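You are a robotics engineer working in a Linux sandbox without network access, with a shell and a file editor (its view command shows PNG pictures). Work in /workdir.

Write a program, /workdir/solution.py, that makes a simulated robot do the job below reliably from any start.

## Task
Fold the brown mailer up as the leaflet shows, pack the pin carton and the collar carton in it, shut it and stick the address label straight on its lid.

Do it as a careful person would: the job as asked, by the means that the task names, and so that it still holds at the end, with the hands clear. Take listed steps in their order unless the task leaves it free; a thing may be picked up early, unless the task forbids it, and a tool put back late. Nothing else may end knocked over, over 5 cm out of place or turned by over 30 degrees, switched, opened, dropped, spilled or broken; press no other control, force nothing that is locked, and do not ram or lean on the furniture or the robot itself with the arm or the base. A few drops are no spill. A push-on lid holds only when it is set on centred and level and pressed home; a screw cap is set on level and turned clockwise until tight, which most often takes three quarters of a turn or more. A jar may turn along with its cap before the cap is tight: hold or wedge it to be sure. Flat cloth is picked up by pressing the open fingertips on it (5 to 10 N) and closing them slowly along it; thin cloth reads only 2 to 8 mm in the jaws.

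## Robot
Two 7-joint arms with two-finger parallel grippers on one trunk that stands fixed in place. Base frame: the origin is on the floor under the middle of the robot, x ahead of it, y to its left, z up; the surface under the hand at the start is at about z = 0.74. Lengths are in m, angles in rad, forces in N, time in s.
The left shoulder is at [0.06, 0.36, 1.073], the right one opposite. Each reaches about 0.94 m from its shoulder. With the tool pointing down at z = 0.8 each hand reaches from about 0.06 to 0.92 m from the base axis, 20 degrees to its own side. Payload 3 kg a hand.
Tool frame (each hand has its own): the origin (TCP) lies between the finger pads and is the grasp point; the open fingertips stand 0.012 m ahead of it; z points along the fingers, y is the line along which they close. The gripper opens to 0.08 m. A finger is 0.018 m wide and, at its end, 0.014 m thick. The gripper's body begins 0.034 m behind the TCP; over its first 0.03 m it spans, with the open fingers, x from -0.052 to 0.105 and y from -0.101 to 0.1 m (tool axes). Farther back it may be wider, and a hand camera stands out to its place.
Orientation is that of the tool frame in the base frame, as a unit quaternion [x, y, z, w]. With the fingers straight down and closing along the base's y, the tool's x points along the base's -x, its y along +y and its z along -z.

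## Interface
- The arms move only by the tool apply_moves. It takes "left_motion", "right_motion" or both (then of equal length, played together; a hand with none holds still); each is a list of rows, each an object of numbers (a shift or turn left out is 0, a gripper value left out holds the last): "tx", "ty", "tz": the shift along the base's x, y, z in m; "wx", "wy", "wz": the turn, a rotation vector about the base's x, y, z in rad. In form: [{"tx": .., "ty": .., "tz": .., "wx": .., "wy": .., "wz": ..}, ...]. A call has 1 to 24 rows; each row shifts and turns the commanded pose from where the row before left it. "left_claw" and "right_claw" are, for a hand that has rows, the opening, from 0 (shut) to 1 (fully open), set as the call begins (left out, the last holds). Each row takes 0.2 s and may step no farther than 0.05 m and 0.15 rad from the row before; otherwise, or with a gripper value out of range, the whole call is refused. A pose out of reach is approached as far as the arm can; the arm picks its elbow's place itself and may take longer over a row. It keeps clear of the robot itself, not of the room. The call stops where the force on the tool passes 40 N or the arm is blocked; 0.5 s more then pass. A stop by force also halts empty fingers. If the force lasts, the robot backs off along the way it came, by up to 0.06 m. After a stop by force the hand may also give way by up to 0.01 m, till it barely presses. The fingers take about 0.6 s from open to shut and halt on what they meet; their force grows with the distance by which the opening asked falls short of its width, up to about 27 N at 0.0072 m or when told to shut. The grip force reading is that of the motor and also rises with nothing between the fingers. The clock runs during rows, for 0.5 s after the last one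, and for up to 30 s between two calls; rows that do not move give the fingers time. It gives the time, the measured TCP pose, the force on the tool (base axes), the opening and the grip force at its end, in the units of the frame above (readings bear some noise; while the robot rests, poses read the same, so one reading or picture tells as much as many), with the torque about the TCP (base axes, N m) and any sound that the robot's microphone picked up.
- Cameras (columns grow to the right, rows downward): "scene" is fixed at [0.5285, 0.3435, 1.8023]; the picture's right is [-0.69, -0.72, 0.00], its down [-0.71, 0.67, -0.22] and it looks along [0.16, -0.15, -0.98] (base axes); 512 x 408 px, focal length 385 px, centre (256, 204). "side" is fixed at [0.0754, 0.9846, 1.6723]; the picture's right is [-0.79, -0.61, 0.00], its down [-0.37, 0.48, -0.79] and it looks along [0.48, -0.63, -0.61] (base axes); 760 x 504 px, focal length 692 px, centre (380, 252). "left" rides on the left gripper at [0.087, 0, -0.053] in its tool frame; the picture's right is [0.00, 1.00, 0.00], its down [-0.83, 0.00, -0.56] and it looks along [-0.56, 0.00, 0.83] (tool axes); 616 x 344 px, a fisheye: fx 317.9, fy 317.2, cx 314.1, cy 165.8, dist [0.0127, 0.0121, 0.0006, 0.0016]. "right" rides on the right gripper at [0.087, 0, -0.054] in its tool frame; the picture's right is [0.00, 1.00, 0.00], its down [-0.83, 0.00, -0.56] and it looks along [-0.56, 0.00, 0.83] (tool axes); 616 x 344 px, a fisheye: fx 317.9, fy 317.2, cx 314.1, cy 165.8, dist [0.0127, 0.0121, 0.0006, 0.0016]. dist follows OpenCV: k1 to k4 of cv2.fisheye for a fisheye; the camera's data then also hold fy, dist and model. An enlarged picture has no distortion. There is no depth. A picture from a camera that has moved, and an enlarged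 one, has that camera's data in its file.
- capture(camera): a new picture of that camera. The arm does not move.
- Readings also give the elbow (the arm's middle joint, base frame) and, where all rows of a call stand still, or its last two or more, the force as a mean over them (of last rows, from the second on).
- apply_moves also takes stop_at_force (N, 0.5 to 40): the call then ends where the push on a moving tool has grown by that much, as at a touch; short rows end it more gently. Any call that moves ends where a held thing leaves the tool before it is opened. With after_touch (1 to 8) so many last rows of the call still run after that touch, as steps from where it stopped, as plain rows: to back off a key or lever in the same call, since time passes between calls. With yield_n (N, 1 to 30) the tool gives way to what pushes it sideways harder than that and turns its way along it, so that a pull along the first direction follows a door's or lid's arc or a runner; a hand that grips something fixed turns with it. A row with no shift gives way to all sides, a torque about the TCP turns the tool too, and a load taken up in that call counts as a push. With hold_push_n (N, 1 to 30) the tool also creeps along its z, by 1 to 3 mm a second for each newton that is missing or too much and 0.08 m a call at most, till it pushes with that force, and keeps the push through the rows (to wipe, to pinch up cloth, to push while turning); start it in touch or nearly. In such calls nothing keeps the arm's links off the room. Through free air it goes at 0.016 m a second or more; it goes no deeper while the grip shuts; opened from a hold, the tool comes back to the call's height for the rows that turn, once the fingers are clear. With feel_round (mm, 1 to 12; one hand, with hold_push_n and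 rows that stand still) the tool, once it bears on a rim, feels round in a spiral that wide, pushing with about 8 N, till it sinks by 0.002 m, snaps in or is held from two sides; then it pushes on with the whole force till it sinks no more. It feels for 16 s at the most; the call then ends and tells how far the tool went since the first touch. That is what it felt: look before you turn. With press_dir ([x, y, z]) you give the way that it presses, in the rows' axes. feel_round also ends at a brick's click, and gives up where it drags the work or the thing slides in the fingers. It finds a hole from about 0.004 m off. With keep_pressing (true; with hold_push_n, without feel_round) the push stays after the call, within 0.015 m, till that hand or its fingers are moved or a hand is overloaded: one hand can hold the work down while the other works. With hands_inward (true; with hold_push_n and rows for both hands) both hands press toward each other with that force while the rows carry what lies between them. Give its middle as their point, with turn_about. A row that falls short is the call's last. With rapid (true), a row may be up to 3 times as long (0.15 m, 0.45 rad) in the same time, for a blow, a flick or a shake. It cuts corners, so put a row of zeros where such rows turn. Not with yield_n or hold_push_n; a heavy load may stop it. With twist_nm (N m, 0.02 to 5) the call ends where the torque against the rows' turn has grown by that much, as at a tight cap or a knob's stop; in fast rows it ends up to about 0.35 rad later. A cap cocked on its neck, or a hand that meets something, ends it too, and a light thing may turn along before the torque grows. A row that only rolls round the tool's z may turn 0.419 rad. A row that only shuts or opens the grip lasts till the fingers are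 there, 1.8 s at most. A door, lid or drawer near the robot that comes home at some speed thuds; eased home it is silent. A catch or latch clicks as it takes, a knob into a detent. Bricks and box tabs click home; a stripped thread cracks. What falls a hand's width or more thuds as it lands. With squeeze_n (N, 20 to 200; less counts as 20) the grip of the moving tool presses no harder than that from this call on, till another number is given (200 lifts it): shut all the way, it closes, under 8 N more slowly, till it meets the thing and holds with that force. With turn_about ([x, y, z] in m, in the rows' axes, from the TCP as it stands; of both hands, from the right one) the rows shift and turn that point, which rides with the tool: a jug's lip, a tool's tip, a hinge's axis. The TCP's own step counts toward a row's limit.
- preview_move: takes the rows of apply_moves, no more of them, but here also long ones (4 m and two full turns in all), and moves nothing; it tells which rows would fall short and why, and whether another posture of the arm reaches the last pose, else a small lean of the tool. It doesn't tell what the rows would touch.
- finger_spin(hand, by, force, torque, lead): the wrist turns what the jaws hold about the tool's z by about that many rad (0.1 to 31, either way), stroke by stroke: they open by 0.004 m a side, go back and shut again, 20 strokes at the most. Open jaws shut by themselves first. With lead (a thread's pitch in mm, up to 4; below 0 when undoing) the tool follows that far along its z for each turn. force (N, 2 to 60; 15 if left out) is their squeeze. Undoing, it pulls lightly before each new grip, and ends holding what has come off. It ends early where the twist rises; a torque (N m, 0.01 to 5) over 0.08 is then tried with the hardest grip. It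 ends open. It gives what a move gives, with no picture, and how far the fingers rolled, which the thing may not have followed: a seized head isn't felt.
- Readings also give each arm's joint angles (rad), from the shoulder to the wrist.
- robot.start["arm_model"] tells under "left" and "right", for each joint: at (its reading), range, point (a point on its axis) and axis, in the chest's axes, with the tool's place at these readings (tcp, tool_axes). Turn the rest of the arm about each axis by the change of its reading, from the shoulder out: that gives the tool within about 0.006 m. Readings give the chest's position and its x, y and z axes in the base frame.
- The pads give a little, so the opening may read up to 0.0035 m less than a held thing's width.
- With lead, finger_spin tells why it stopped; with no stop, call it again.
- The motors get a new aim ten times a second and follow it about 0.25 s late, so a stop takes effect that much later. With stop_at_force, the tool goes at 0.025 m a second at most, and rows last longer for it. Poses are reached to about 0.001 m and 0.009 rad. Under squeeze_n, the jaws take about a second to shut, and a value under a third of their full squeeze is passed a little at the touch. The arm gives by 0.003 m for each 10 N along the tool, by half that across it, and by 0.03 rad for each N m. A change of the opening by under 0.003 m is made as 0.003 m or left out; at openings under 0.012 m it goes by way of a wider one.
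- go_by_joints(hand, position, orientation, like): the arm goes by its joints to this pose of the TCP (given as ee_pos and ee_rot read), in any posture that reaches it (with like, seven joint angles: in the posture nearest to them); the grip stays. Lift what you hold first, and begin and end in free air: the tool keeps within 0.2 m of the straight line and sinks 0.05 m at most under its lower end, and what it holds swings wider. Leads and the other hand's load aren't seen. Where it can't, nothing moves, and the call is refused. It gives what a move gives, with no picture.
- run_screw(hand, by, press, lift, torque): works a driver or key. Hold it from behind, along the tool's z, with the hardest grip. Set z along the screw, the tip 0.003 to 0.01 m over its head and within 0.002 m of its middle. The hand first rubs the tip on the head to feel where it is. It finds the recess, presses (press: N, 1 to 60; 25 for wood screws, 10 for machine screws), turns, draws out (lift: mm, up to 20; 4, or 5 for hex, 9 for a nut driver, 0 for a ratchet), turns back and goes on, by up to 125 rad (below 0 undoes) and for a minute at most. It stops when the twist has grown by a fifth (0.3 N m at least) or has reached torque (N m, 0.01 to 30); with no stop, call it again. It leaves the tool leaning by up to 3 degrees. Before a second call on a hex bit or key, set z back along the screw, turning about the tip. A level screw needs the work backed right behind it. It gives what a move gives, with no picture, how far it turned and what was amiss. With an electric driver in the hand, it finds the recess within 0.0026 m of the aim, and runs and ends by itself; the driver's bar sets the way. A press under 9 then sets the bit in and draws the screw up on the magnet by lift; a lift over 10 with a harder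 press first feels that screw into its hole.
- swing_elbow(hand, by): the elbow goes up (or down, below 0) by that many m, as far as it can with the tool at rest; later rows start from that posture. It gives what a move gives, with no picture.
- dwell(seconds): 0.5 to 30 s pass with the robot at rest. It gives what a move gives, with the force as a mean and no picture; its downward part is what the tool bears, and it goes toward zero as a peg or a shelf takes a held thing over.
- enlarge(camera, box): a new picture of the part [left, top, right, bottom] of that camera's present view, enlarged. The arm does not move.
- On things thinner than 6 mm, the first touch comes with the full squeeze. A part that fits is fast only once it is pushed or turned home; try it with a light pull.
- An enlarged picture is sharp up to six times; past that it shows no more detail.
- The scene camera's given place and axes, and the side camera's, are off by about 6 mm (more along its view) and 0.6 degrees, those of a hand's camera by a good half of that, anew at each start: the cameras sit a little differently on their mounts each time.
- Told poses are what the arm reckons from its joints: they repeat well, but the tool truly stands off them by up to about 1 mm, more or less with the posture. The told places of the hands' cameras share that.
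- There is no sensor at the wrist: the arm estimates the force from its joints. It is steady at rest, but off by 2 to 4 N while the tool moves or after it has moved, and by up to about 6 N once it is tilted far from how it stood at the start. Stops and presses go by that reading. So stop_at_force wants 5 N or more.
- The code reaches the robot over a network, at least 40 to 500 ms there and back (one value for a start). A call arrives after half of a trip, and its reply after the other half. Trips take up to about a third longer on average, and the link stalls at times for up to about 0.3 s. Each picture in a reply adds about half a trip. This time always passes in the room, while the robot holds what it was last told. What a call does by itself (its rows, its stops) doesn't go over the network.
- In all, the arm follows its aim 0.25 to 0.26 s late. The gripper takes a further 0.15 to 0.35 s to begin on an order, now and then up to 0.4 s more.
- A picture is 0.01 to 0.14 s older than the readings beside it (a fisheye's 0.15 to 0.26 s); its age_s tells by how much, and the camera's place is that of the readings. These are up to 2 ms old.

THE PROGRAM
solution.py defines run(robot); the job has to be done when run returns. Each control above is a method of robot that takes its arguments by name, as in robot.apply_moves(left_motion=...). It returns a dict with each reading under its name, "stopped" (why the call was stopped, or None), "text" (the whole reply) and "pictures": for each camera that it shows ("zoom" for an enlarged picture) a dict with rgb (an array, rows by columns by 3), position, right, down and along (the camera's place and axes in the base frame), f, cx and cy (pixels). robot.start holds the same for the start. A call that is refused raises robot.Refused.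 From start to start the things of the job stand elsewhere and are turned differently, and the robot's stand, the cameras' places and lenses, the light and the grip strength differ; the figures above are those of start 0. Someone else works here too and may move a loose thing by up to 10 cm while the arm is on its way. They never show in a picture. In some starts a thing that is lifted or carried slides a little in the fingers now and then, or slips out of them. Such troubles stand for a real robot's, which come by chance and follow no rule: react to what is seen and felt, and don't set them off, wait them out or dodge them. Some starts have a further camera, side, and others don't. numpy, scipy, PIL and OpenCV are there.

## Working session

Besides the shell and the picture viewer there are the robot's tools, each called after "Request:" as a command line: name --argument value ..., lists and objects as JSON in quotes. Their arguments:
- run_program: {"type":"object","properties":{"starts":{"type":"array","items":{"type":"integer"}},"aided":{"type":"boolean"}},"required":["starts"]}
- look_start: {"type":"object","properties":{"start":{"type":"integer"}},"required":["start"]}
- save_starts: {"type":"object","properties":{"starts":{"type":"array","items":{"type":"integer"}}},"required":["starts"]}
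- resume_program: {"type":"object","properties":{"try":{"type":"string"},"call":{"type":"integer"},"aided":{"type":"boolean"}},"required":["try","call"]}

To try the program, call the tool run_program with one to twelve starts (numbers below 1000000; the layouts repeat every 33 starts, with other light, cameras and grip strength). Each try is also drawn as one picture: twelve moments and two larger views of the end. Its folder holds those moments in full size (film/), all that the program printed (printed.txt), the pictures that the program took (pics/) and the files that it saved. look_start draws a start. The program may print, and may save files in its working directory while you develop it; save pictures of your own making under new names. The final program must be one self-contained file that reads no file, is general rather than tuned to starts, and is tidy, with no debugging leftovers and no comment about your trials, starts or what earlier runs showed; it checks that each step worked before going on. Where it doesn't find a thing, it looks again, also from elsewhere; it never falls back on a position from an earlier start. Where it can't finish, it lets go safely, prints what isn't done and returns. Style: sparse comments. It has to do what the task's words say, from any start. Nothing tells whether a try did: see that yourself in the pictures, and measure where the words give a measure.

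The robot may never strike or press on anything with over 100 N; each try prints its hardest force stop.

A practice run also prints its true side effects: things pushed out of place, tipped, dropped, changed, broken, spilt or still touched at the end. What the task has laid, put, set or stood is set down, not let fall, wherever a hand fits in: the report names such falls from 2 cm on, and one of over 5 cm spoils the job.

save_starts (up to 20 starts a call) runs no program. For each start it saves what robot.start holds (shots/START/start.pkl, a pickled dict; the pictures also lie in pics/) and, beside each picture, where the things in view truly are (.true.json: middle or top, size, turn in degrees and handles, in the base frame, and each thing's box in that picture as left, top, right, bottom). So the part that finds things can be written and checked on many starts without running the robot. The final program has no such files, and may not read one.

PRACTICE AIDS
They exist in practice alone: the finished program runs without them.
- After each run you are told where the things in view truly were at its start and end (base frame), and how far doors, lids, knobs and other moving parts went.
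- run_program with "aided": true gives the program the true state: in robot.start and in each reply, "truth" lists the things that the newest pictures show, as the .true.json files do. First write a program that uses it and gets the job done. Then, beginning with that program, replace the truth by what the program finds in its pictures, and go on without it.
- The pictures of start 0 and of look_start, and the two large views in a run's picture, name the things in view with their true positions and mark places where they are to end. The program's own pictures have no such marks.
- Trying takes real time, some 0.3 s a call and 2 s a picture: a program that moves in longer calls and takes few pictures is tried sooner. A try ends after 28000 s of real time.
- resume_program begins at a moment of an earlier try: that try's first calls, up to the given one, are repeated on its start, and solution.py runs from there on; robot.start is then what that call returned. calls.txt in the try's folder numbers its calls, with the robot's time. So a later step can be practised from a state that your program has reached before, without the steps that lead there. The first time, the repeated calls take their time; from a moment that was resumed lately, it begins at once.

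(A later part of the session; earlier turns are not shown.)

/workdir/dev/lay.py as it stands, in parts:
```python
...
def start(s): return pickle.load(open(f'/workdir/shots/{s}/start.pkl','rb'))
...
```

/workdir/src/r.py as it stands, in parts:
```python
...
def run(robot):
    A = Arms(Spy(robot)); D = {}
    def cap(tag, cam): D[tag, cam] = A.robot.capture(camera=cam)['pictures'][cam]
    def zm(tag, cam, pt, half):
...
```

Request:
run_program --starts '[1,4,12,17,22,26,27,30]' --aided true

```text
start 1: the program ran to its end; ended at 44 s after 30 calls; force stops 0; side effects: none; picture: runs/039_start1/film.png
truly, at the start (base frame, m): brown mailer middle [0.5, -0.035, 0.741], turned 119.0 degrees; pin carton middle [0.412, 0.279, 0.75], turned -164.0 degrees; brown mailer inside top [0.497, -0.037, 0.743], turned 119.0 degrees; collar carton middle [0.696, 0.303, 0.749], turned -18.0 degrees; address label middle [0.436, -0.372, 0.815], turned -86.0 degrees; brown mailer left wall top middle [0.575, -0.171, 0.741], turned to -0.0 degrees (shut 90.0, open 0.0); brown mailer left inner wall middle [0.592, -0.2, 0.741], turned to -0.0 degrees (shut 90.0, open 0.0); brown mailer left outer wall middle [0.558, -0.14, 0.741], turned to -0.0 degrees (shut 90.0, open 0.0); brown mailer left back ear middle [0.481, -0.169, 0.741], turned to 0.0 degrees (shut 90.0, open 0.0); brown mailer left front ear middle [0.624, -0.09, 0.741], turned to -0.0 degrees (shut 90.0, open 0.0); label feeder middle [0.481, -0.369, 0.777], turned -86.0 degrees; brown mailer left lid wing middle [0.405, -0.202, 0.741], turned to 0.0 degrees (shut 90.0, open 0.0); brown mailer back wall middle [0.428, -0.075, 0.741], turned to -0.0 degrees (shut 90.0, open 0.0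); brown mailer front wall middle [0.573, 0.005, 0.741], turned to 0.0 degrees (shut 90.0, open 0.0); brown mailer right front ear middle [0.52, 0.099, 0.741], turned to -0.0 degrees (shut 90.0, open 0.0); brown mailer lid middle [0.356, -0.115, 0.741], turned to -0.0 degrees (shut 90.0, open 0.0)
truly, at the end (base frame, m): brown mailer middle [0.5, -0.035, 0.741], turned 119.0 degrees; pin carton middle [0.412, 0.279, 0.75], turned -164.0 degrees; brown mailer inside top [0.497, -0.037, 0.743], turned 119.0 degrees; collar carton middle [0.696, 0.303, 0.749], turned -18.0 degrees; address label middle [0.436, -0.372, 0.815], turned -86.0 degrees; label feeder middle [0.481, -0.369, 0.777], turned -86.0 degrees; brown mailer left lid wing middle [0.405, -0.202, 0.741], turned to 0.0 degrees (shut 90.0, open 0.0); brown mailer left back ear middle [0.481, -0.169, 0.741], turned to 0.0 degrees (shut 90.0, open 0.0); brown mailer tuck flap middle [0.288, -0.152, 0.741], turned to -0.0 degrees (shut 90.0, open 0.0); brown mailer left inner wall middle [0.592, -0.2, 0.741], turned to -0.0 degrees (shut 90.0, open 0.0); brown mailer lid middle [0.356, -0.115, 0.741], turned to -0.0 degrees (shut 90.0, open 0.0); brown mailer left wall top middle [0.575, -0.171, 0.741], turned to -0.0 degrees (shut 90.0, open 0.0); brown mailer left outer wall middle [0.558, -0.14, 0.741], turned to -0.0 degrees (shut 90.0, open 0.0); brown mailer back wall middle [0.428, -0.075, 0.741], turned to -0.0 degrees (shut 90.0, open 0.0); brown mailer left front ear middle [0.624, -0.09, 0.741], turned to -0.0 degrees (shut 90.0, open 0.0); brown mailer right lid wing middle [0.308, -0.027, 0.741], turned to 0.0 degrees (shut 90.0, open 0.0)
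truly, parts that move: brown mailer left wall top turns from 90 (shut) to 0 (open) degrees: -0 at the start, -0 to -0 on the way, -0 at the end; brown mailer left inner wall turns from 90 (shut) to 0 (open) degrees: -0 at the start, -0 to -0 on the way, -0 at the end; brown mailer left outer wall turns from 90 (shut) to 0 (open) degrees: -0 at the start, -0 to -0 on the way, -0 at the end; brown mailer left back ear turns from 90 (shut) to 0 (open) degrees: 0 at the start, 0 to 0 on the way, 0 at the end; brown mailer left front ear turns from 90 (shut) to 0 (open) degrees: -0 at the start, -0 to -0 on the way, -0 at the end; brown mailer left lid wing turns from 90 (shut) to 0 (open) degrees: 0 at the start, 0 to 0 on the way, 0 at the end; brown mailer back wall turns from 90 (shut) to 0 (open) degrees: -0 at the start, -0 to -0 on the way, -0 at the end; brown mailer front wall turns from 90 (shut) to 0 (open) degrees: 0 at the start, 0 to 0 on the way, 0 at the end

start 4: the program ran to its end; ended at 45 s after 30 calls; force stops 0; side effects: none; picture: runs/039_start4/film.png
truly, at the start (base frame, m): brown mailer middle [0.617, -0.047, 0.742], turned 149.0 degrees; pin carton middle [0.542, 0.286, 0.75], turned 29.0 degrees; brown mailer inside top [0.615, -0.05, 0.743], turned 149.0 degrees; collar carton middle [0.516, 0.395, 0.749], turned 51.0 degrees; address label middle [0.648, -0.369, 0.815], turned -87.0 degrees; brown mailer lid middle [0.533, -0.188, 0.742], turned to 0.0 degrees (shut 90.0, open 0.0); brown mailer tuck flap middle [0.493, -0.255, 0.742], turned to -0.0 degrees (shut 90.0, open 0.0); brown mailer right front ear middle [0.566, 0.079, 0.742], turned to -0.0 degrees (shut 90.0, open 0.0); brown mailer right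 lid wing middle [0.447, -0.137, 0.742], turned to -0.0 degrees (shut 90.0, open 0.0); brown mailer right inner wall middle [0.455, 0.05, 0.742], turned to 0.0 degrees (shut 90.0, open 0.0); brown mailer right wall top middle [0.484, 0.033, 0.742], turned to 0.0 degrees (shut 90.0, open 0.0); brown mailer back wall middle [0.574, -0.118, 0.741], turned to 0.0 degrees (shut 90.0, open 0.0); brown mailer right back ear middle [0.483, -0.062, 0.741], turned to 0.0 degrees (shut 90.0, open 0.0); brown mailer right outer wall middle [0.514, 0.015, 0.742], turned to 0.1 degrees (shut 90.0, open 0.0); brown mailer left lid wing middle [0.619, -0.239, 0.742], turned to 0.0 degrees (shut 90.0, open 0.0); brown mailer left back ear middle [0.667, -0.172, 0.741], turned to 0.0 degrees (shut 90.0, open 0.0)
truly, at the end (base frame, m): brown mailer middle [0.617, -0.047, 0.742], turned 149.0 degrees; pin carton middle [0.542, 0.286, 0.75], turned 29.0 degrees; brown mailer inside top [0.615, -0.05, 0.743], turned 149.0 degrees; collar carton middle [0.516, 0.395, 0.749], turned 51.0 degrees; address label middle [0.648, -0.369, 0.815], turned -87.0 degrees; label feeder middle [0.693, -0.366, 0.777], turned -87.0 degrees; brown mailer left lid wing middle [0.619, -0.239, 0.742], turned to 0.0 degrees (shut 90.0, open 0.0); brown mailer tuck flap middle [0.493, -0.255, 0.742], turned to -0.0 degrees (shut 90.0, open 0.0); brown mailer lid middle [0.533, -0.188, 0.742], turned to 0.0 degrees (shut 90.0, open 0.0); brown mailer left back ear middle [0.667, -0.172, 0.741], turned to 0.0 degrees (shut 90.0, open 0.0); brown mailer back wall middle [0.574, -0.118, 0.741], turned to 0.0 degrees (shut 90.0, open 0.0); brown mailer left wall top middle [0.75, -0.126, 0.742], turned to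 -0.0 degrees (shut 90.0, open 0.0); brown mailer left inner wall middle [0.779, -0.143, 0.742], turned to -0.0 degrees (shut 90.0, open 0.0); brown mailer left outer wall middle [0.72, -0.108, 0.742], turned to -0.0 degrees (shut 90.0, open 0.0); brown mailer right lid wing middle [0.447, -0.137, 0.742], turned to -0.0 degrees (shut 90.0, open 0.0); brown mailer right back ear middle [0.483, -0.062, 0.741], turned to 0.0 degrees (shut 90.0, open 0.0)
truly, parts that move: brown mailer lid turns from 90 (shut) to 0 (open) degrees: 0 at the start, 0 to 0 on the way, 0 at the end; brown mailer tuck flap turns from 90 (shut) to 0 (open) degrees: -0 at the start, -0 to -0 on the way, -0 at the end; brown mailer right front ear turns from 90 (shut) to 0 (open) degrees: -0 at the start, -0 to -0 on the way, -0 at the end; brown mailer right lid wing turns from 90 (shut) to 0 (open) degrees: -0 at the start, -0 to -0 on the way, -0 at the end; brown mailer right inner wall turns from 90 (shut) to 0 (open) degrees: 0 at the start, 0 to 0 on the way, 0 at the end; brown mailer right wall top turns from 90 (shut) to 0 (open) degrees: 0 at the start, 0 to 0 on the way, 0 at the end; brown mailer back wall turns from 90 (shut) to 0 (open) degrees: 0 at the start, 0 to 0 on the way, 0 at the end; brown mailer right back ear turns from 90 (shut) to 0 (open) degrees: 0 at the start, 0 to 0 on the way, 0 at the end

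start 12: the program ran to its end; ended at 42 s after 29 calls; force stops 0; side effects: none; picture: runs/039_start12/film.png
truly, at the start (base frame, m): brown mailer middle [0.508, 0.077, 0.741], turned -73.0 degrees; pin carton middle [0.564, 0.371, 0.75], turned -6.0 degrees; brown mailer inside top [0.512, 0.078, 0.743], turned -73.0 degrees; collar carton middle [0.746, 0.293, 0.749], turned -119.0 degrees; address label middle [0.609, -0.272, 0.815], turned -98.0 degrees; label feeder middle [0.653, -0.278, 0.777], turned -98.0 degrees; brown mailer left back ear middle [0.554, 0.203, 0.741], turned to 0.0 degrees (shut 90.0, open 0.0); brown mailer left inner wall middle [0.453, 0.257, 0.741], turned to -0.0 degrees (shut 90.0, open 0.0); brown mailer left lid wing middle [0.636, 0.221, 0.741], turned to 0.0 degrees (shut 90.0, open 0.0); brown mailer left wall top middle [0.463, 0.225, 0.741], turned to -0.0 degrees (shut 90.0, open 0.0); brown mailer right inner wall middle [0.564, -0.104, 0.741], turned to -0.0 degrees (shut 90.0, open 0.0); brown mailer left outer wall middle [0.473, 0.191, 0.741], turned to -0.0 degrees (shut 90.0, open 0.0); brown mailer right wall top middle [0.554, -0.071, 0.741], turned to -0.0 degrees (shut 90.0, open 0.0); brown mailer right outer wall middle [0.544, -0.038, 0.741], turned to -0.0 degrees (shut 90.0, open 0.0); brown mailer right back ear middle [0.618, -0.002, 0.741], turned to 0.0 degrees (shut 90.0, open 0.0); brown mailer right front ear middle [0.462, -0.05, 0.741], turned to -0.0 degrees (shut 90.0, open 0.0)
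truly, at the end (base frame, m): brown mailer middle [0.508, 0.077, 0.741], turned -73.0 degrees; pin carton middle [0.564, 0.371, 0.75], turned -6.0 degrees; brown mailer inside top [0.512, 0.078, 0.743], turned -73.0 degrees; collar carton middle [0.746, 0.293, 0.749], turned -119.0 degrees; address label middle [0.609, -0.272, 0.815], turned -98.0 degrees; label feeder middle [0.653, -0.278, 0.777], turned -98.0 degrees; brown mailer right inner wall middle [0.564, -0.104, 0.741], turned to -0.0 degrees (shut 90.0, open 0.0); brown mailer right wall top middle [0.554, -0.071, 0.741], turned to -0.0 degrees (shut 90.0, open 0.0); brown mailer right outer wall middle [0.544, -0.038, 0.741], turned to -0.0 degrees (shut 90.0, open 0.0); brown mailer right front ear middle [0.462, -0.05, 0.741], turned to -0.0 degrees (shut 90.0, open 0.0); brown mailer right back ear middle [0.618, -0.002, 0.741], turned to 0.0 degrees (shut 90.0, open 0.0); brown mailer right lid wing middle [0.695, 0.03, 0.741], turned to 0.0 degrees (shut 90.0, open 0.0); brown mailer front wall middle [0.429, 0.052, 0.741], turned to 0.0 degrees (shut 90.0, open 0.0); brown mailer back wall middle [0.588, 0.101, 0.741], turned to -0.0 degrees (shut 90.0, open 0.0)
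truly, parts that move: brown mailer left back ear turns from 90 (shut) to 0 (open) degrees: 0 at the start, 0 to 0 on the way, 0 at the end; brown mailer left inner wall turns from 90 (shut) to 0 (open) degrees: -0 at the start, -0 to -0 on the way, -0 at the end; brown mailer left lid wing turns from 90 (shut) to 0 (open) degrees: 0 at the start, 0 to 0 on the way, 0 at the end; brown mailer left wall top turns from 90 (shut) to 0 (open) degrees: -0 at the start, -0 to -0 on the way, -0 at the end; brown mailer right inner wall turns from 90 (shut) to 0 (open) degrees: -0 at the start, -0 to -0 on the way, -0 at the end; brown mailer left outer wall turns from 90 (shut) to 0 (open) degrees: -0 at the start, -0 to -0 on the way, -0 at the end; brown mailer right wall top turns from 90 (shut) to 0 (open) degrees: -0 at the start, -0 to -0 on the way, -0 at the end; brown mailer right outer wall turns from 90 (shut) to 0 (open) degrees: -0 at the start, -0 to -0 on the way, -0 at the end

start 17: the program ran to its end; ended at 47 s after 31 calls; force stops 0; side effects: none; picture: runs/039_start17/film.png
truly, at the start (base frame, m): brown mailer middle [0.762, 0.017, 0.741], turned 79.0 degrees; pin carton middle [0.678, 0.36, 0.75], turned 104.0 degrees; brown mailer inside top [0.758, 0.017, 0.743], turned 79.0 degrees; collar carton middle [0.625, 0.223, 0.749], turned 50.0 degrees; address label middle [0.761, -0.335, 0.815], turned -83.0 degrees; brown mailer left inner wall middle [0.726, -0.169, 0.741], turned to -0.0 degrees (shut 90.0, open 0.0); brown mailer left wall top middle [0.732, -0.135, 0.741], turned to -0.0 degrees (shut 90.0, open 0.0); brown mailer left back ear middle [0.661, -0.073, 0.741], turned to 0.0 degrees (shut 90.0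, open 0.0); brown mailer left outer wall middle [0.739, -0.101, 0.741], turned to -0.0 degrees (shut 90.0, open 0.0); brown mailer left lid wing middle [0.581, -0.05, 0.741], turned to 0.0 degrees (shut 90.0, open 0.0); label feeder middle [0.806, -0.329, 0.777], turned -83.0 degrees; brown mailer right lid wing middle [0.619, 0.146, 0.741], turned to 0.0 degrees (shut 90.0, open 0.0); brown mailer left front ear middle [0.821, -0.104, 0.741], turned to -0.0 degrees (shut 90.0, open 0.0); brown mailer right back ear middle [0.702, 0.138, 0.741], turned to 0.0 degrees (shut 90.0, open 0.0); brown mailer back wall middle [0.68, 0.033, 0.741], turned to -0.0 degrees (shut 90.0, open 0.0); brown mailer lid middle [0.6, 0.048, 0.741], turned to -0.0 degrees (shut 90.0, open 0.0)
truly, at the end (base frame, m): brown mailer middle [0.762, 0.017, 0.741], turned 79.0 degrees; pin carton middle [0.678, 0.36, 0.75], turned 104.0 degrees; brown mailer inside top [0.758, 0.017, 0.743], turned 79.0 degrees; collar carton middle [0.625, 0.223, 0.749], turned 50.0 degrees; address label middle [0.761, -0.335, 0.815], turned -83.0 degrees; label feeder middle [0.806, -0.329, 0.777], turned -83.0 degrees; brown mailer left inner wall middle [0.726, -0.169, 0.741], turned to -0.0 degrees (shut 90.0, open 0.0); brown mailer left wall top middle [0.732, -0.135, 0.741], turned to -0.0 degrees (shut 90.0, open 0.0); brown mailer left outer wall middle [0.739, -0.101, 0.741], turned to -0.0 degrees (shut 90.0, open 0.0); brown mailer left front ear middle [0.821, -0.104, 0.741], turned to -0.0 degrees (shut 90.0, open 0.0); brown mailer left back ear middle [0.661, -0.073, 0.741], turned to 0.0 degrees (shut 90.0, open 0.0); brown mailer left lid wing middle [0.581, -0.05, 0.741], turned to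 0.0 degrees (shut 90.0, open 0.0); leaflet middle [1.042, -0.106, 0.873], turned -89.0 degrees; brown mailer front wall middle [0.843, 0.001, 0.741], turned to 0.0 degrees (shut 90.0, open 0.0); brown mailer back wall middle [0.68, 0.033, 0.741], turned to -0.0 degrees (shut 90.0, open 0.0)
truly, parts that move: brown mailer left inner wall turns from 90 (shut) to 0 (open) degrees: -0 at the start, -0 to -0 on the way, -0 at the end; brown mailer left wall top turns from 90 (shut) to 0 (open) degrees: -0 at the start, -0 to -0 on the way, -0 at the end; brown mailer left back ear turns from 90 (shut) to 0 (open) degrees: 0 at the start, 0 to 0 on the way, 0 at the end; brown mailer left outer wall turns from 90 (shut) to 0 (open) degrees: -0 at the start, -0 to -0 on the way, -0 at the end; brown mailer left lid wing turns from 90 (shut) to 0 (open) degrees: 0 at the start, 0 to 0 on the way, 0 at the end; brown mailer right lid wing turns from 90 (shut) to 0 (open) degrees: 0 at the start, 0 to 0 on the way, 0 at the end; brown mailer left front ear turns from 90 (shut) to 0 (open) degrees: -0 at the start, -0 to -0 on the way, -0 at the end; brown mailer right back ear turns from 90 (shut) to 0 (open) degrees: 0 at the start, 0 to 0 on the way, 0 at the end

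start 22: the program ran to its end; ended at 52 s after 30 calls; force stops 0; side effects: none; picture: runs/039_start22/film.png
truly, at the start (base frame, m): brown mailer middle [0.638, 0.187, 0.741], turned -35.0 degrees; pin carton middle [0.531, 0.405, 0.75], turned -151.0 degrees; brown mailer inside top [0.64, 0.19, 0.743], turned -35.0 degrees; collar carton middle [0.796, 0.471, 0.749], turned -180.0 degrees; address label middle [0.608, -0.156, 0.815], turned -75.0 degrees; brown mailer left inner wall middle [0.484, 0.296, 0.741], turned to -0.0 degrees (shut 90.0, open 0.0); brown mailer left wall top middle [0.512, 0.276, 0.741], turned to -0.0 degrees (shut 90.0, open 0.0); brown mailer left back ear middle [0.597, 0.315, 0.741], turned to 0.0 degrees (shut 90.0, open 0.0); brown mailer left outer wall middle [0.54, 0.256, 0.741], turned to -0.0 degrees (shut 90.0, open 0.0); brown mailer left lid wing middle [0.651, 0.379, 0.741], turned to 0.0 degrees (shut 90.0, open 0.0); brown mailer left front ear middle [0.503, 0.182, 0.741], turned to -0.0 degrees (shut 90.0, open 0.0); brown mailer back wall middle [0.686, 0.255, 0.741], turned to -0.0 degrees (shut 90.0, open 0.0); brown mailer lid middle [0.733, 0.321, 0.741], turned to -0.0 degrees (shut 90.0, open 0.0); brown mailer tuck flap middle [0.778, 0.384, 0.741], turned to -0.0 degrees (shut 90.0, open 0.0); brown mailer front wall middle [0.59, 0.119, 0.741], turned to 0.0 degrees (shut 90.0, open 0.0); label feeder middle [0.652, -0.144, 0.777], turned -75.0 degrees
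truly, at the end (base frame, m): brown mailer middle [0.638, 0.187, 0.741], turned -35.0 degrees; pin carton middle [0.531, 0.405, 0.75], turned -151.0 degrees; brown mailer inside top [0.64, 0.19, 0.743], turned -35.0 degrees; collar carton middle [0.796, 0.471, 0.749], turned -180.0 degrees; address label middle [0.608, -0.156, 0.815], turned -75.0 degrees; label feeder middle [0.652, -0.144, 0.777], turned -75.0 degrees; brown mailer right front ear middle [0.679, 0.058, 0.741], turned to -0.0 degrees (shut 90.0, open 0.0); brown mailer front wall middle [0.59, 0.119, 0.741], turned to 0.0 degrees (shut 90.0, open 0.0); brown mailer right wall top middle [0.764, 0.097, 0.741], turned to -0.0 degrees (shut 90.0, open 0.0); brown mailer right outer wall middle [0.736, 0.117, 0.741], turned to -0.0 degrees (shut 90.0, open 0.0); brown mailer right inner wall middle [0.792, 0.078, 0.741], turned to -0.0 degrees (shut 90.0, open 0.0); brown mailer left front ear middle [0.503, 0.182, 0.741], turned to -0.0 degrees (shut 90.0, open 0.0); brown mailer right back ear middle [0.773, 0.191, 0.741], turned to 0.0 degrees (shut 90.0, open 0.0)
truly, parts that move: brown mailer left inner wall turns from 90 (shut) to 0 (open) degrees: -0 at the start, -0 to -0 on the way, -0 at the end; brown mailer left wall top turns from 90 (shut) to 0 (open) degrees: -0 at the start, -0 to -0 on the way, -0 at the end; brown mailer left back ear turns from 90 (shut) to 0 (open) degrees: 0 at the start, 0 to 0 on the way, 0 at the end; brown mailer left outer wall turns from 90 (shut) to 0 (open) degrees: -0 at the start, -0 to -0 on the way, -0 at the end; brown mailer left lid wing turns from 90 (shut) to 0 (open) degrees: 0 at the start, 0 to 0 on the way, 0 at the end; brown mailer left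 front ear turns from 90 (shut) to 0 (open) degrees: -0 at the start, -0 to -0 on the way, -0 at the end; brown mailer back wall turns from 90 (shut) to 0 (open) degrees: -0 at the start, -0 to -0 on the way, -0 at the end; brown mailer lid turns from 90 (shut) to 0 (open) degrees: -0 at the start, -0 to -0 on the way, -0 at the end

start 26: the program ran to its end; ended at 43 s after 30 calls; force stops 0; side effects: none; picture: runs/039_start26/film.png
truly, at the start (base frame, m): brown mailer middle [0.586, -0.028, 0.741], turned 42.0 degrees; pin carton middle [0.771, 0.272, 0.75], turned 159.0 degrees; brown mailer inside top [0.584, -0.025, 0.743], turned 42.0 degrees; collar carton middle [0.596, 0.242, 0.749], turned 73.0 degrees; address label middle [0.763, -0.416, 0.815], turned -82.0 degrees; brown mailer left front ear middle [0.561, -0.161, 0.741], turned to -0.0 degrees (shut 90.0, open 0.0); brown mailer left inner wall middle [0.446, -0.155, 0.741], turned to -0.0 degrees (shut 90.0, open 0.0); brown mailer left wall top middle [0.471, -0.132, 0.741], turned to -0.0 degrees (shut 90.0, open 0.0); brown mailer left outer wall middle [0.497, -0.109, 0.741], turned to -0.0 degrees (shut 90.0, open 0.0); brown mailer right lid wing middle [0.551, 0.161, 0.741], turned to 0.0 degrees (shut 90.0, open 0.0); brown mailer front wall middle [0.642, -0.09, 0.741], turned to 0.0 degrees (shut 90.0, open 0.0); brown mailer tuck flap middle [0.424, 0.152, 0.741], turned to -0.0 degrees (shut 90.0, open 0.0); brown mailer right back ear middle [0.612, 0.104, 0.741], turned to 0.0 degrees (shut 90.0, open 0.0); brown mailer lid middle [0.476, 0.094, 0.741], turned to -0.0 degrees (shut 90.0, open 0.0); brown mailer left back ear middle [0.452, -0.04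, 0.741], turned to 0.0 degrees (shut 90.0, open 0.0); brown mailer back wall middle [0.531, 0.033, 0.741], turned to -0.0 degrees (shut 90.0, open 0.0)
truly, at the end (base frame, m): brown mailer middle [0.586, -0.028, 0.741], turned 42.0 degrees; pin carton middle [0.771, 0.272, 0.75], turned 159.0 degrees; brown mailer inside top [0.584, -0.025, 0.743], turned 42.0 degrees; collar carton middle [0.596, 0.242, 0.749], turned 73.0 degrees; address label middle [0.763, -0.416, 0.815], turned -82.0 degrees; label feeder middle [0.808, -0.41, 0.777], turned -82.0 degrees; brown mailer left front ear middle [0.561, -0.161, 0.741], turned to -0.0 degrees (shut 90.0, open 0.0); brown mailer front wall middle [0.642, -0.09, 0.741], turned to 0.0 degrees (shut 90.0, open 0.0); brown mailer left wall top middle [0.471, -0.132, 0.741], turned to -0.0 degrees (shut 90.0, open 0.0); brown mailer left outer wall middle [0.497, -0.109, 0.741], turned to -0.0 degrees (shut 90.0, open 0.0); brown mailer left inner wall middle [0.446, -0.155, 0.741], turned to -0.0 degrees (shut 90.0, open 0.0); brown mailer right front ear middle [0.721, -0.017, 0.741], turned to -0.0 degrees (shut 90.0, open 0.0)
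truly, parts that move: brown mailer left front ear turns from 90 (shut) to 0 (open) degrees: -0 at the start, -0 to -0 on the way, -0 at the end; brown mailer left inner wall turns from 90 (shut) to 0 (open) degrees: -0 at the start, -0 to -0 on the way, -0 at the end; brown mailer left wall top turns from 90 (shut) to 0 (open) degrees: -0 at the start, -0 to -0 on the way, -0 at the end; brown mailer left outer wall turns from 90 (shut) to 0 (open) degrees: -0 at the start, -0 to -0 on the way, -0 at the end; brown mailer right lid wing turns from 90 (shut) to 0 (open) degrees: 0 at the start, 0 to 0 on the way, 0 at the end; brown mailer front wall turns from 90 (shut) to 0 (open) degrees: 0 at the start, 0 to 0 on the way, 0 at the end; brown mailer tuck flap turns from 90 (shut) to 0 (open) degrees: -0 at the start, -0 to -0 on the way, -0 at the end; brown mailer right back ear turns from 90 (shut) to 0 (open) degrees: 0 at the start, 0 to 0 on the way, 0 at the end

start 27: the program ran to its end; ended at 43 s after 31 calls; force stops 0; side effects: none; picture: runs/039_start27/film.png
truly, at the start (base frame, m): brown mailer middle [0.539, -0.177, 0.741], turned -34.0 degrees; pin carton middle [0.46, 0.176, 0.75], turned 136.0 degrees; brown mailer inside top [0.541, -0.173, 0.743], turned -34.0 degrees; collar carton middle [0.665, 0.209, 0.749], turned 32.0 degrees; address label middle [0.637, -0.387, 0.815], turned -101.0 degrees; brown mailer right front ear middle [0.583, -0.304, 0.741], turned to -0.0 degrees (shut 90.0, open 0.0); brown mailer front wall middle [0.493, -0.245, 0.741], turned to 0.0 degrees (shut 90.0, open 0.0); label feeder middle [0.682, -0.396, 0.777], turned -101.0 degrees; brown mailer right outer wall middle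 [0.639, -0.243, 0.741], turned to -0.0 degrees (shut 90.0, open 0.0); brown mailer right wall top middle [0.668, -0.262, 0.741], turned to -0.0 degrees (shut 90.0, open 0.0); brown mailer tuck flap middle [0.672, 0.025, 0.741], turned to -0.0 degrees (shut 90.0, open 0.0); brown mailer left front ear middle [0.404, -0.185, 0.741], turned to -0.0 degrees (shut 90.0, open 0.0); leaflet middle [0.892, 0.043, 0.873], turned -91.0 degrees; brown mailer right inner wall middle [0.696, -0.281, 0.741], turned to -0.0 degrees (shut 90.0, open 0.0); brown mailer left lid wing middle [0.546, 0.016, 0.741], turned to 0.0 degrees (shut 90.0, open 0.0); brown mailer left outer wall middle [0.439, -0.11, 0.741], turned to -0.0 degrees (shut 90.0, open 0.0)
truly, at the end (base frame, m): brown mailer middle [0.539, -0.177, 0.741], turned -34.0 degrees; pin carton middle [0.46, 0.176, 0.75], turned 136.0 degrees; brown mailer inside top [0.541, -0.173, 0.743], turned -34.0 degrees; collar carton middle [0.665, 0.209, 0.749], turned 32.0 degrees; address label middle [0.637, -0.387, 0.815], turned -101.0 degrees; label feeder middle [0.682, -0.396, 0.777], turned -101.0 degrees; brown mailer right front ear middle [0.583, -0.304, 0.741], turned to -0.0 degrees (shut 90.0, open 0.0); brown mailer right inner wall middle [0.696, -0.281, 0.741], turned to -0.0 degrees (shut 90.0, open 0.0); brown mailer right wall top middle [0.668, -0.262, 0.741], turned to -0.0 degrees (shut 90.0, open 0.0); brown mailer right outer wall middle [0.639, -0.243, 0.741], turned to -0.0 degrees (shut 90.0, open 0.0); brown mailer front wall middle [0.493, -0.245, 0.741], turned to 0.0 degrees (shut 90.0, open 0.0); brown mailer right back ear middle [0.673, -0.168, 0.741], turned to 0.0 degrees (shut 90.0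, open 0.0); brown mailer back wall middle [0.585, -0.107, 0.741], turned to -0.0 degrees (shut 90.0, open 0.0); brown mailer left front ear middle [0.404, -0.185, 0.741], turned to -0.0 degrees (shut 90.0, open 0.0); brown mailer right lid wing middle [0.713, -0.095, 0.741], turned to 0.0 degrees (shut 90.0, open 0.0); brown mailer left outer wall middle [0.439, -0.11, 0.741], turned to -0.0 degrees (shut 90.0, open 0.0)
truly, parts that move: brown mailer right front ear turns from 90 (shut) to 0 (open) degrees: -0 at the start, -0 to -0 on the way, -0 at the end; brown mailer front wall turns from 90 (shut) to 0 (open) degrees: 0 at the start, 0 to 0 on the way, 0 at the end; brown mailer right outer wall turns from 90 (shut) to 0 (open) degrees: -0 at the start, -0 to -0 on the way, -0 at the end; brown mailer right wall top turns from 90 (shut) to 0 (open) degrees: -0 at the start, -0 to -0 on the way, -0 at the end; brown mailer tuck flap turns from 90 (shut) to 0 (open) degrees: -0 at the start, -0 to -0 on the way, -0 at the end; brown mailer left front ear turns from 90 (shut) to 0 (open) degrees: -0 at the start, -0 to -0 on the way, -0 at the end; brown mailer right inner wall turns from 90 (shut) to 0 (open) degrees: -0 at the start, -0 to -0 on the way, -0 at the end; brown mailer left lid wing turns from 90 (shut) to 0 (open) degrees: 0 at the start, 0 to 0 on the way, 0 at the end

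start 30: the program ran to its end; ended at 38 s after 26 calls; force stops 0; side effects: none; picture: runs/039_start30/film.png
truly, at the start (base frame, m): brown mailer middle [0.639, 0.178, 0.741], turned 124.0 degrees; pin carton middle [0.568, 0.478, 0.75], turned -89.0 degrees; brown mailer inside top [0.636, 0.176, 0.743], turned 124.0 degrees; collar carton middle [0.938, 0.34, 0.749], turned -26.0 degrees; address label middle [0.644, -0.135, 0.815], turned -74.0 degrees; brown mailer left lid wing middle [0.56, 0.003, 0.741], turned to 0.0 degrees (shut 90.0, open 0.0); label feeder middle [0.688, -0.122, 0.777], turned -74.0 degrees; brown mailer left back ear middle [0.632, 0.043, 0.741], turned to 0.0 degrees (shut 90.0, open 0.0); brown mailer lid middle [0.503, 0.085, 0.741], turned to -0.0 degrees (shut 90.0, open 0.0); brown mailer tuck flap middle [0.439, 0.042, 0.741], turned to -0.0 degrees (shut 90.0, open 0.0); brown mailer back wall middle [0.571, 0.131, 0.741], turned to -0.0 degrees (shut 90.0, open 0.0); brown mailer left wall top middle [0.727, 0.05, 0.741], turned to -0.0 degrees (shut 90.0, open 0.0); brown mailer left outer wall middle [0.707, 0.079, 0.741], turned to -0.0 degrees (shut 90.0, open 0.0); brown mailer left inner wall middle [0.746, 0.022, 0.741], turned to -0.0 degrees (shut 90.0, open 0.0); brown mailer right inner wall middle [0.533, 0.334, 0.741], turned to -0.0 degrees (shut 90.0, open 0.0); brown mailer right wall top middle [0.552, 0.306, 0.741], turned to -0.0 degrees (shut 90.0, open 0.0)
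truly, at the end (base frame, m): brown mailer middle [0.639, 0.178, 0.741], turned 124.0 degrees; pin carton middle [0.568, 0.478, 0.75], turned -89.0 degrees; brown mailer inside top [0.636, 0.176, 0.743], turned 124.0 degrees; collar carton middle [0.938, 0.34, 0.749], turned -26.0 degrees; address label middle [0.644, -0.135, 0.815], turned -74.0 degrees; label feeder middle [0.688, -0.122, 0.777], turned -74.0 degrees; brown mailer left lid wing middle [0.56, 0.003, 0.741], turned to 0.0 degrees (shut 90.0, open 0.0); brown mailer left back ear middle [0.632, 0.043, 0.741], turned to 0.0 degrees (shut 90.0, open 0.0); brown mailer left inner wall middle [0.746, 0.022, 0.741], turned to -0.0 degrees (shut 90.0, open 0.0); brown mailer left wall top middle [0.727, 0.05, 0.741], turned to -0.0 degrees (shut 90.0, open 0.0); brown mailer left outer wall middle [0.707, 0.079, 0.741], turned to -0.0 degrees (shut 90.0, open 0.0); brown mailer lid middle [0.503, 0.085, 0.741], turned to -0.0 degrees (shut 90.0, open 0.0); brown mailer tuck flap middle [0.439, 0.042, 0.741], turned to -0.0 degrees (shut 90.0, open 0.0); brown mailer back wall middle [0.571, 0.131, 0.741], turned to -0.0 degrees (shut 90.0, open 0.0); brown mailer left front ear middle [0.767, 0.135, 0.741], turned to -0.0 degrees (shut 90.0, open 0.0); brown mailer right lid wing middle [0.447, 0.168, 0.741], turned to 0.0 degrees (shut 90.0, open 0.0)
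truly, parts that move: brown mailer left lid wing turns from 90 (shut) to 0 (open) degrees: 0 at the start, 0 to 0 on the way, 0 at the end; brown mailer left back ear turns from 90 (shut) to 0 (open) degrees: 0 at the start, 0 to 0 on the way, 0 at the end; brown mailer lid turns from 90 (shut) to 0 (open) degrees: -0 at the start, -0 to -0 on the way, -0 at the end; brown mailer tuck flap turns from 90 (shut) to 0 (open) degrees: -0 at the start, -0 to -0 on the way, -0 at the end; brown mailer back wall turns from 90 (shut) to 0 (open) degrees: -0 at the start, -0 to -0 on the way, -0 at the end; brown mailer left wall top turns from 90 (shut) to 0 (open) degrees: -0 at the start, -0 to -0 on the way, -0 at the end; brown mailer left outer wall turns from 90 (shut) to 0 (open) degrees: -0 at the start, -0 to -0 on the way, -0 at the end; brown mailer left inner wall turns from 90 (shut) to 0 (open) degrees: -0 at the start, -0 to -0 on the way, -0 at the end
```

```bash
cd /workdir; grep -hv '^[ .]*$' runs/039_*/printed.txt | cut -c1-150 | head -40; cat > dev/sheet.py <<'E'
import pickle,sys,cv2,numpy as np
rows=[]
for s in sys.argv[1:]:
    D=pickle.load(open(f'runs/039_start{s}/data.pkl','rb'))
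    ims=[cv2.resize(D[k]['rgb'],(int(D[k]['rgb'].shape[1]*200/D[k]['rgb'].shape[0]),200),interpolation=cv2.INTER_AREA) for k in [('park','scene'),('park','left'),('park','right'),('cal1','left'),('pin carton','left'),('label','right')] if k in D]
    r=np.hstack(ims); r=np.pad(r,((0,0),(0,2050-r.shape[1]),(0,0))); rows.append(r)
cv2.imwrite('dev/a.png',np.vstack(rows)[...,::-1])
E
python3 dev/sheet.py 1 4 12 17 22 26 27 30
```

```text
cpu 0.09127072100000005
 L -0.57 -0.44 -0.07 2.55 -0.04 1.03 -1.40 R -0.48 -0.55 -0.03 2.64 -0.02 1.05 -1.28
43.8
cpu 0.04077763400000001
 L -0.57 -0.44 -0.07 2.55 -0.03 1.03 -1.40 R -0.48 -0.55 -0.03 2.63 -0.02 1.06 -1.29
42.0
cpu 0.044928303999999974
 L -0.57 -0.44 -0.07 2.55 -0.04 1.03 -1.40 R -0.48 -0.56 -0.03 2.64 -0.02 1.05 -1.29
47.2
cpu 0.059374074
 L -0.57 -0.44 -0.07 2.55 -0.04 1.03 -1.40 R -0.49 -0.55 -0.03 2.64 -0.01 1.05 -1.28
51.6
cpu 0.04966634400000003
 L -0.56 -0.44 -0.08 2.55 -0.04 1.03 -1.39 R -0.48 -0.56 -0.03 2.64 -0.01 1.05 -1.28
42.6
cpu 0.04887928800000002
 L -0.57 -0.44 -0.07 2.55 -0.04 1.03 -1.40 R -0.49 -0.55 -0.03 2.64 -0.01 1.05 -1.29
43.0
cpu 0.05448756199999999
 L -0.57 -0.44 -0.07 2.55 -0.04 1.03 -1.40 R -0.48 -0.55 -0.03 2.64 -0.02 1.06 -1.28
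collar carton the left arm can't reach its work
37.6
cpu 0.042846227000000014
 L -0.56 -0.44 -0.07 2.55 -0.04 1.03 -1.40 R -0.48 -0.55 -0.03 2.64 -0.02 1.06 -1.28
45.0
```

View /workdir/dev/a.png

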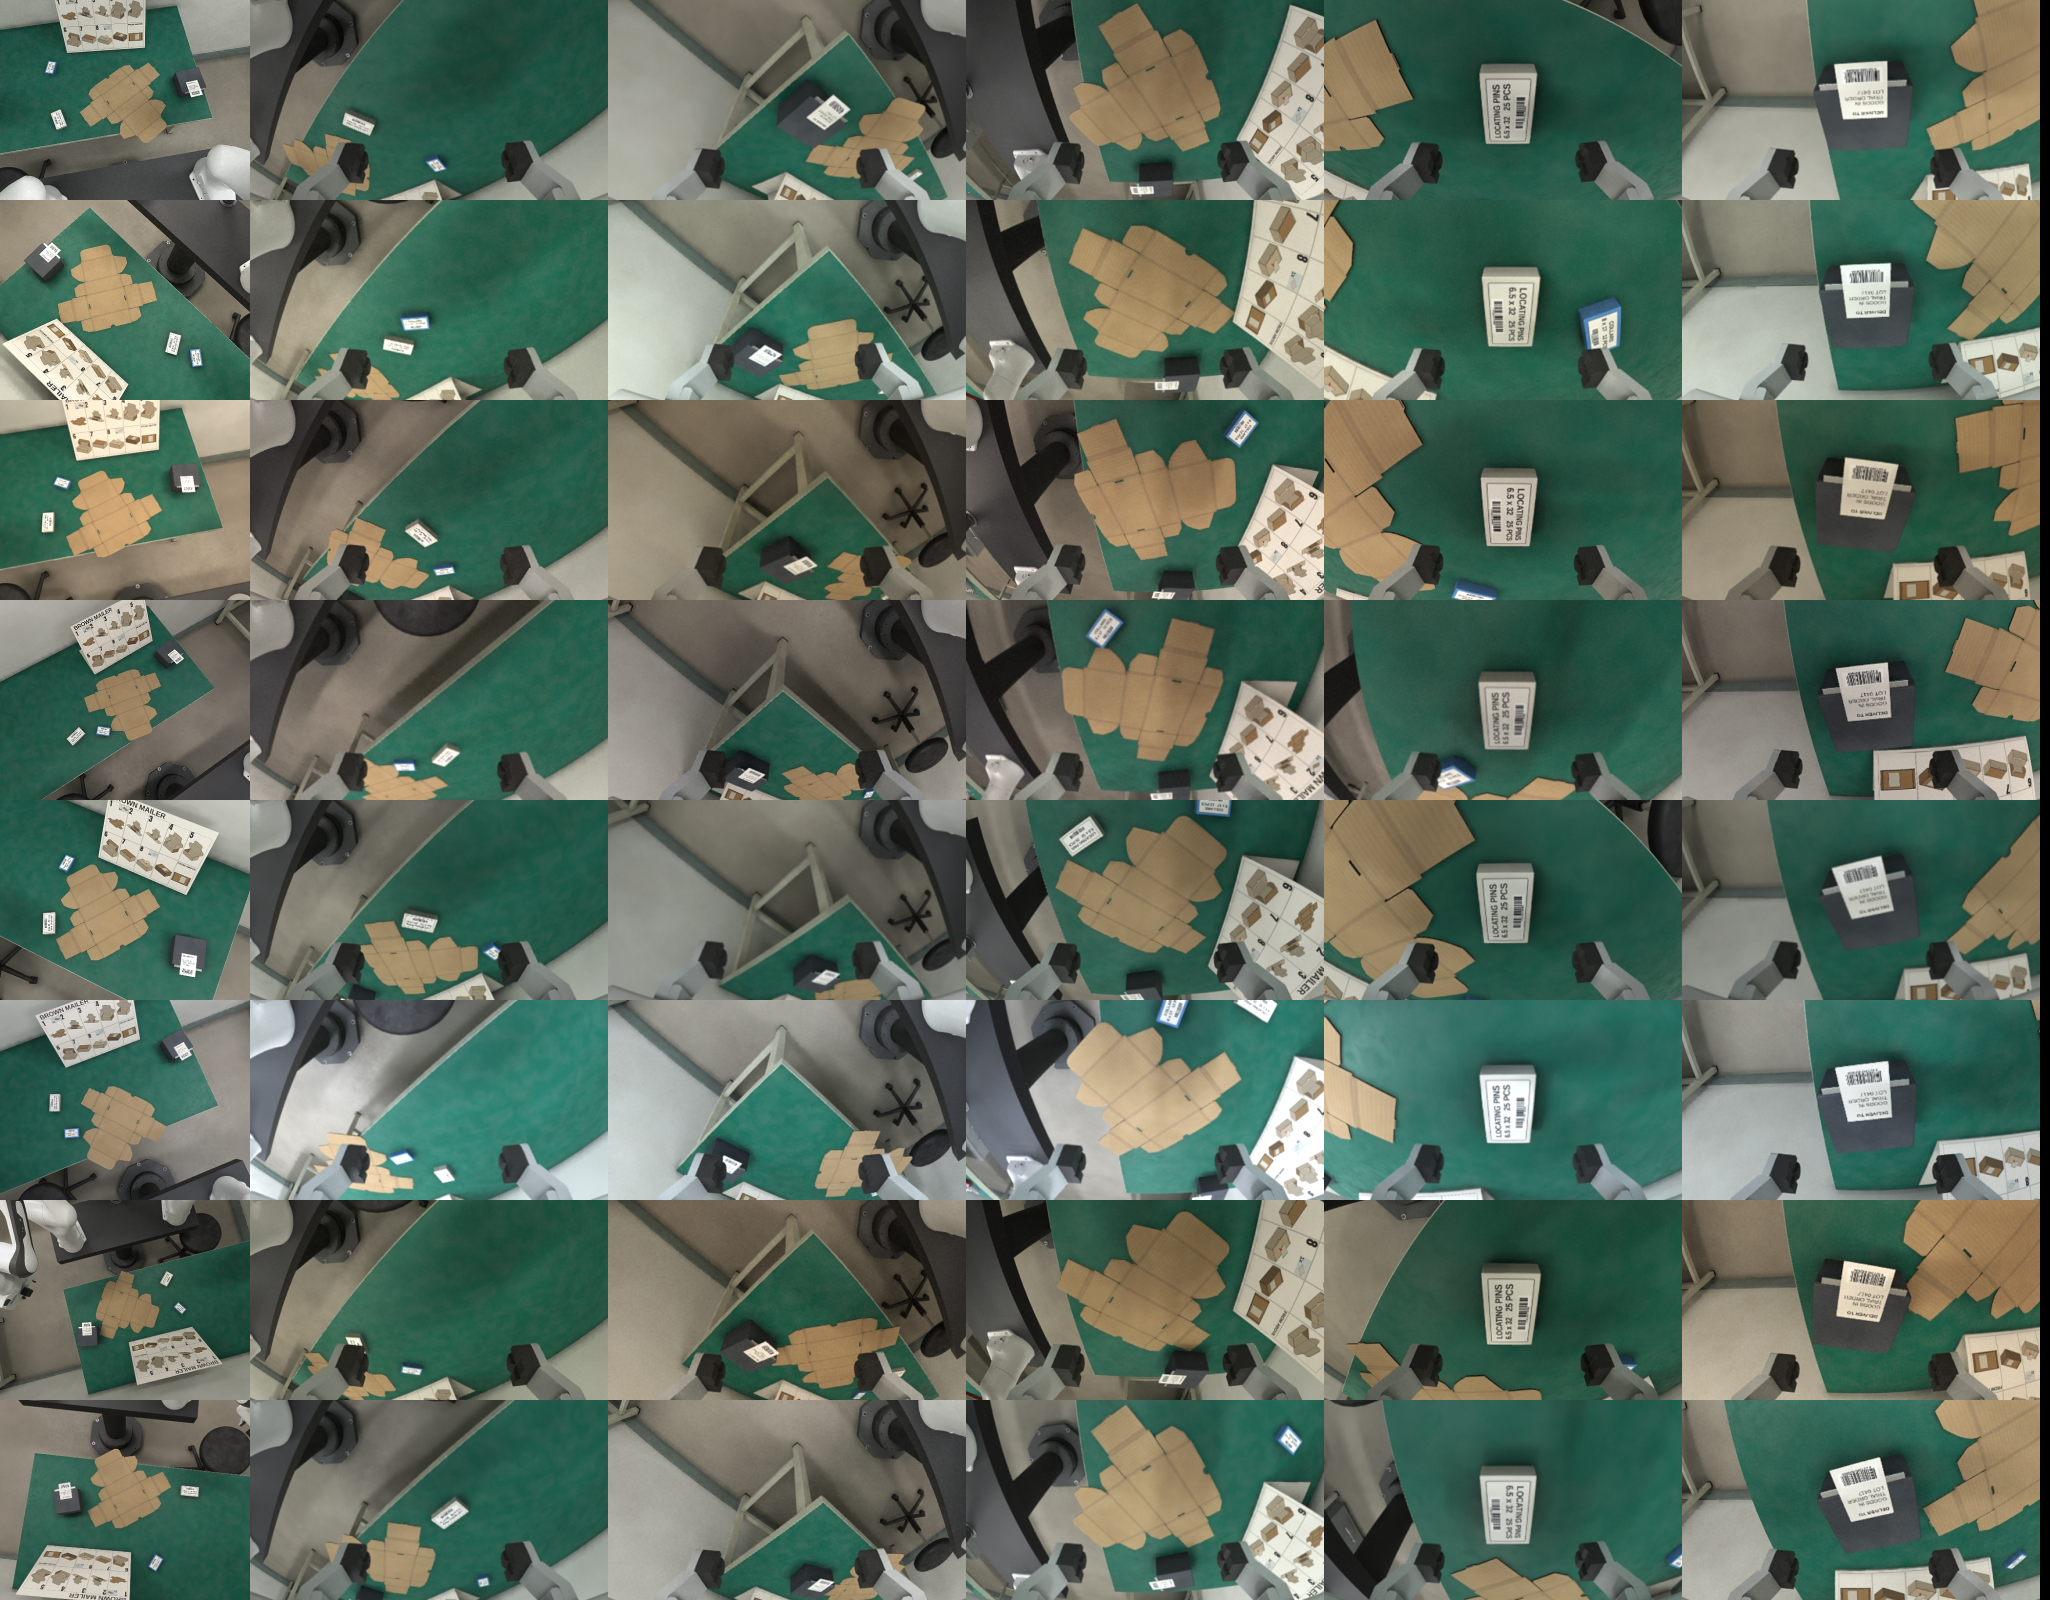

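```bash
cd /workdir; cat > dev/col.py <<'E'
import sys; sys.path.insert(0,'/workdir/dev'); from lay import *
import cv2, matplotlib
E
python3 -c "import matplotlib" 2>&1 | tail -1
cat > dev/col.py <<'E'
import sys; sys.path.insert(0,'/workdir/dev'); from lay import *
import cv2
# 2D histograms of log chroma over all start pictures
H={}
for cam in ('scene','side','left','right'):
    h=np.zeros((300,400))
    for s in range(33):
        im=cv2.GaussianBlur(start(s)['pictures'][cam]['rgb'].astype(np.float32),(0,0),1); t=im.sum(2)+30
        a=(im[...,0]-im[...,1])/t; b=(im[...,1]-im[...,2])/t
        h+=np.histogram2d(b.ravel(),a.ravel(),bins=(300,400),range=((-0.3,0.3),(-0.5,0.3)))[0]
    g=(np.log1p(h)/np.log1p(h.max())*255).astype(np.uint8)[::-1]; g=cv2.applyColorMap(g,cv2.COLORMAP_JET); g=cv2.resize(g,None,fx=2,fy=2)
    for x in range(0,800,100): cv2.line(g,(x,0),(x,600),(255,255,255)); cv2.putText(g,f'{x/1000-0.5:.1f}',(x+2,12),0,0.45,(255,255,255))
    for y in range(0,600,100): cv2.line(g,(0,y),(800,y),(255,255,255)); cv2.putText(g,f'{0.3-y/1000:.1f}',(2,y+24),0,0.45,(255,255,255))
    H[cam]=g
cv2.imwrite('dev/a.png',np.vstack([np.hstack([H['scene'],H['side']]),np.hstack([H['left'],H['right']])]))
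E
python3 dev/col.py
```

```text
ModuleNotFoundError: No module named 'matplotlib'
```

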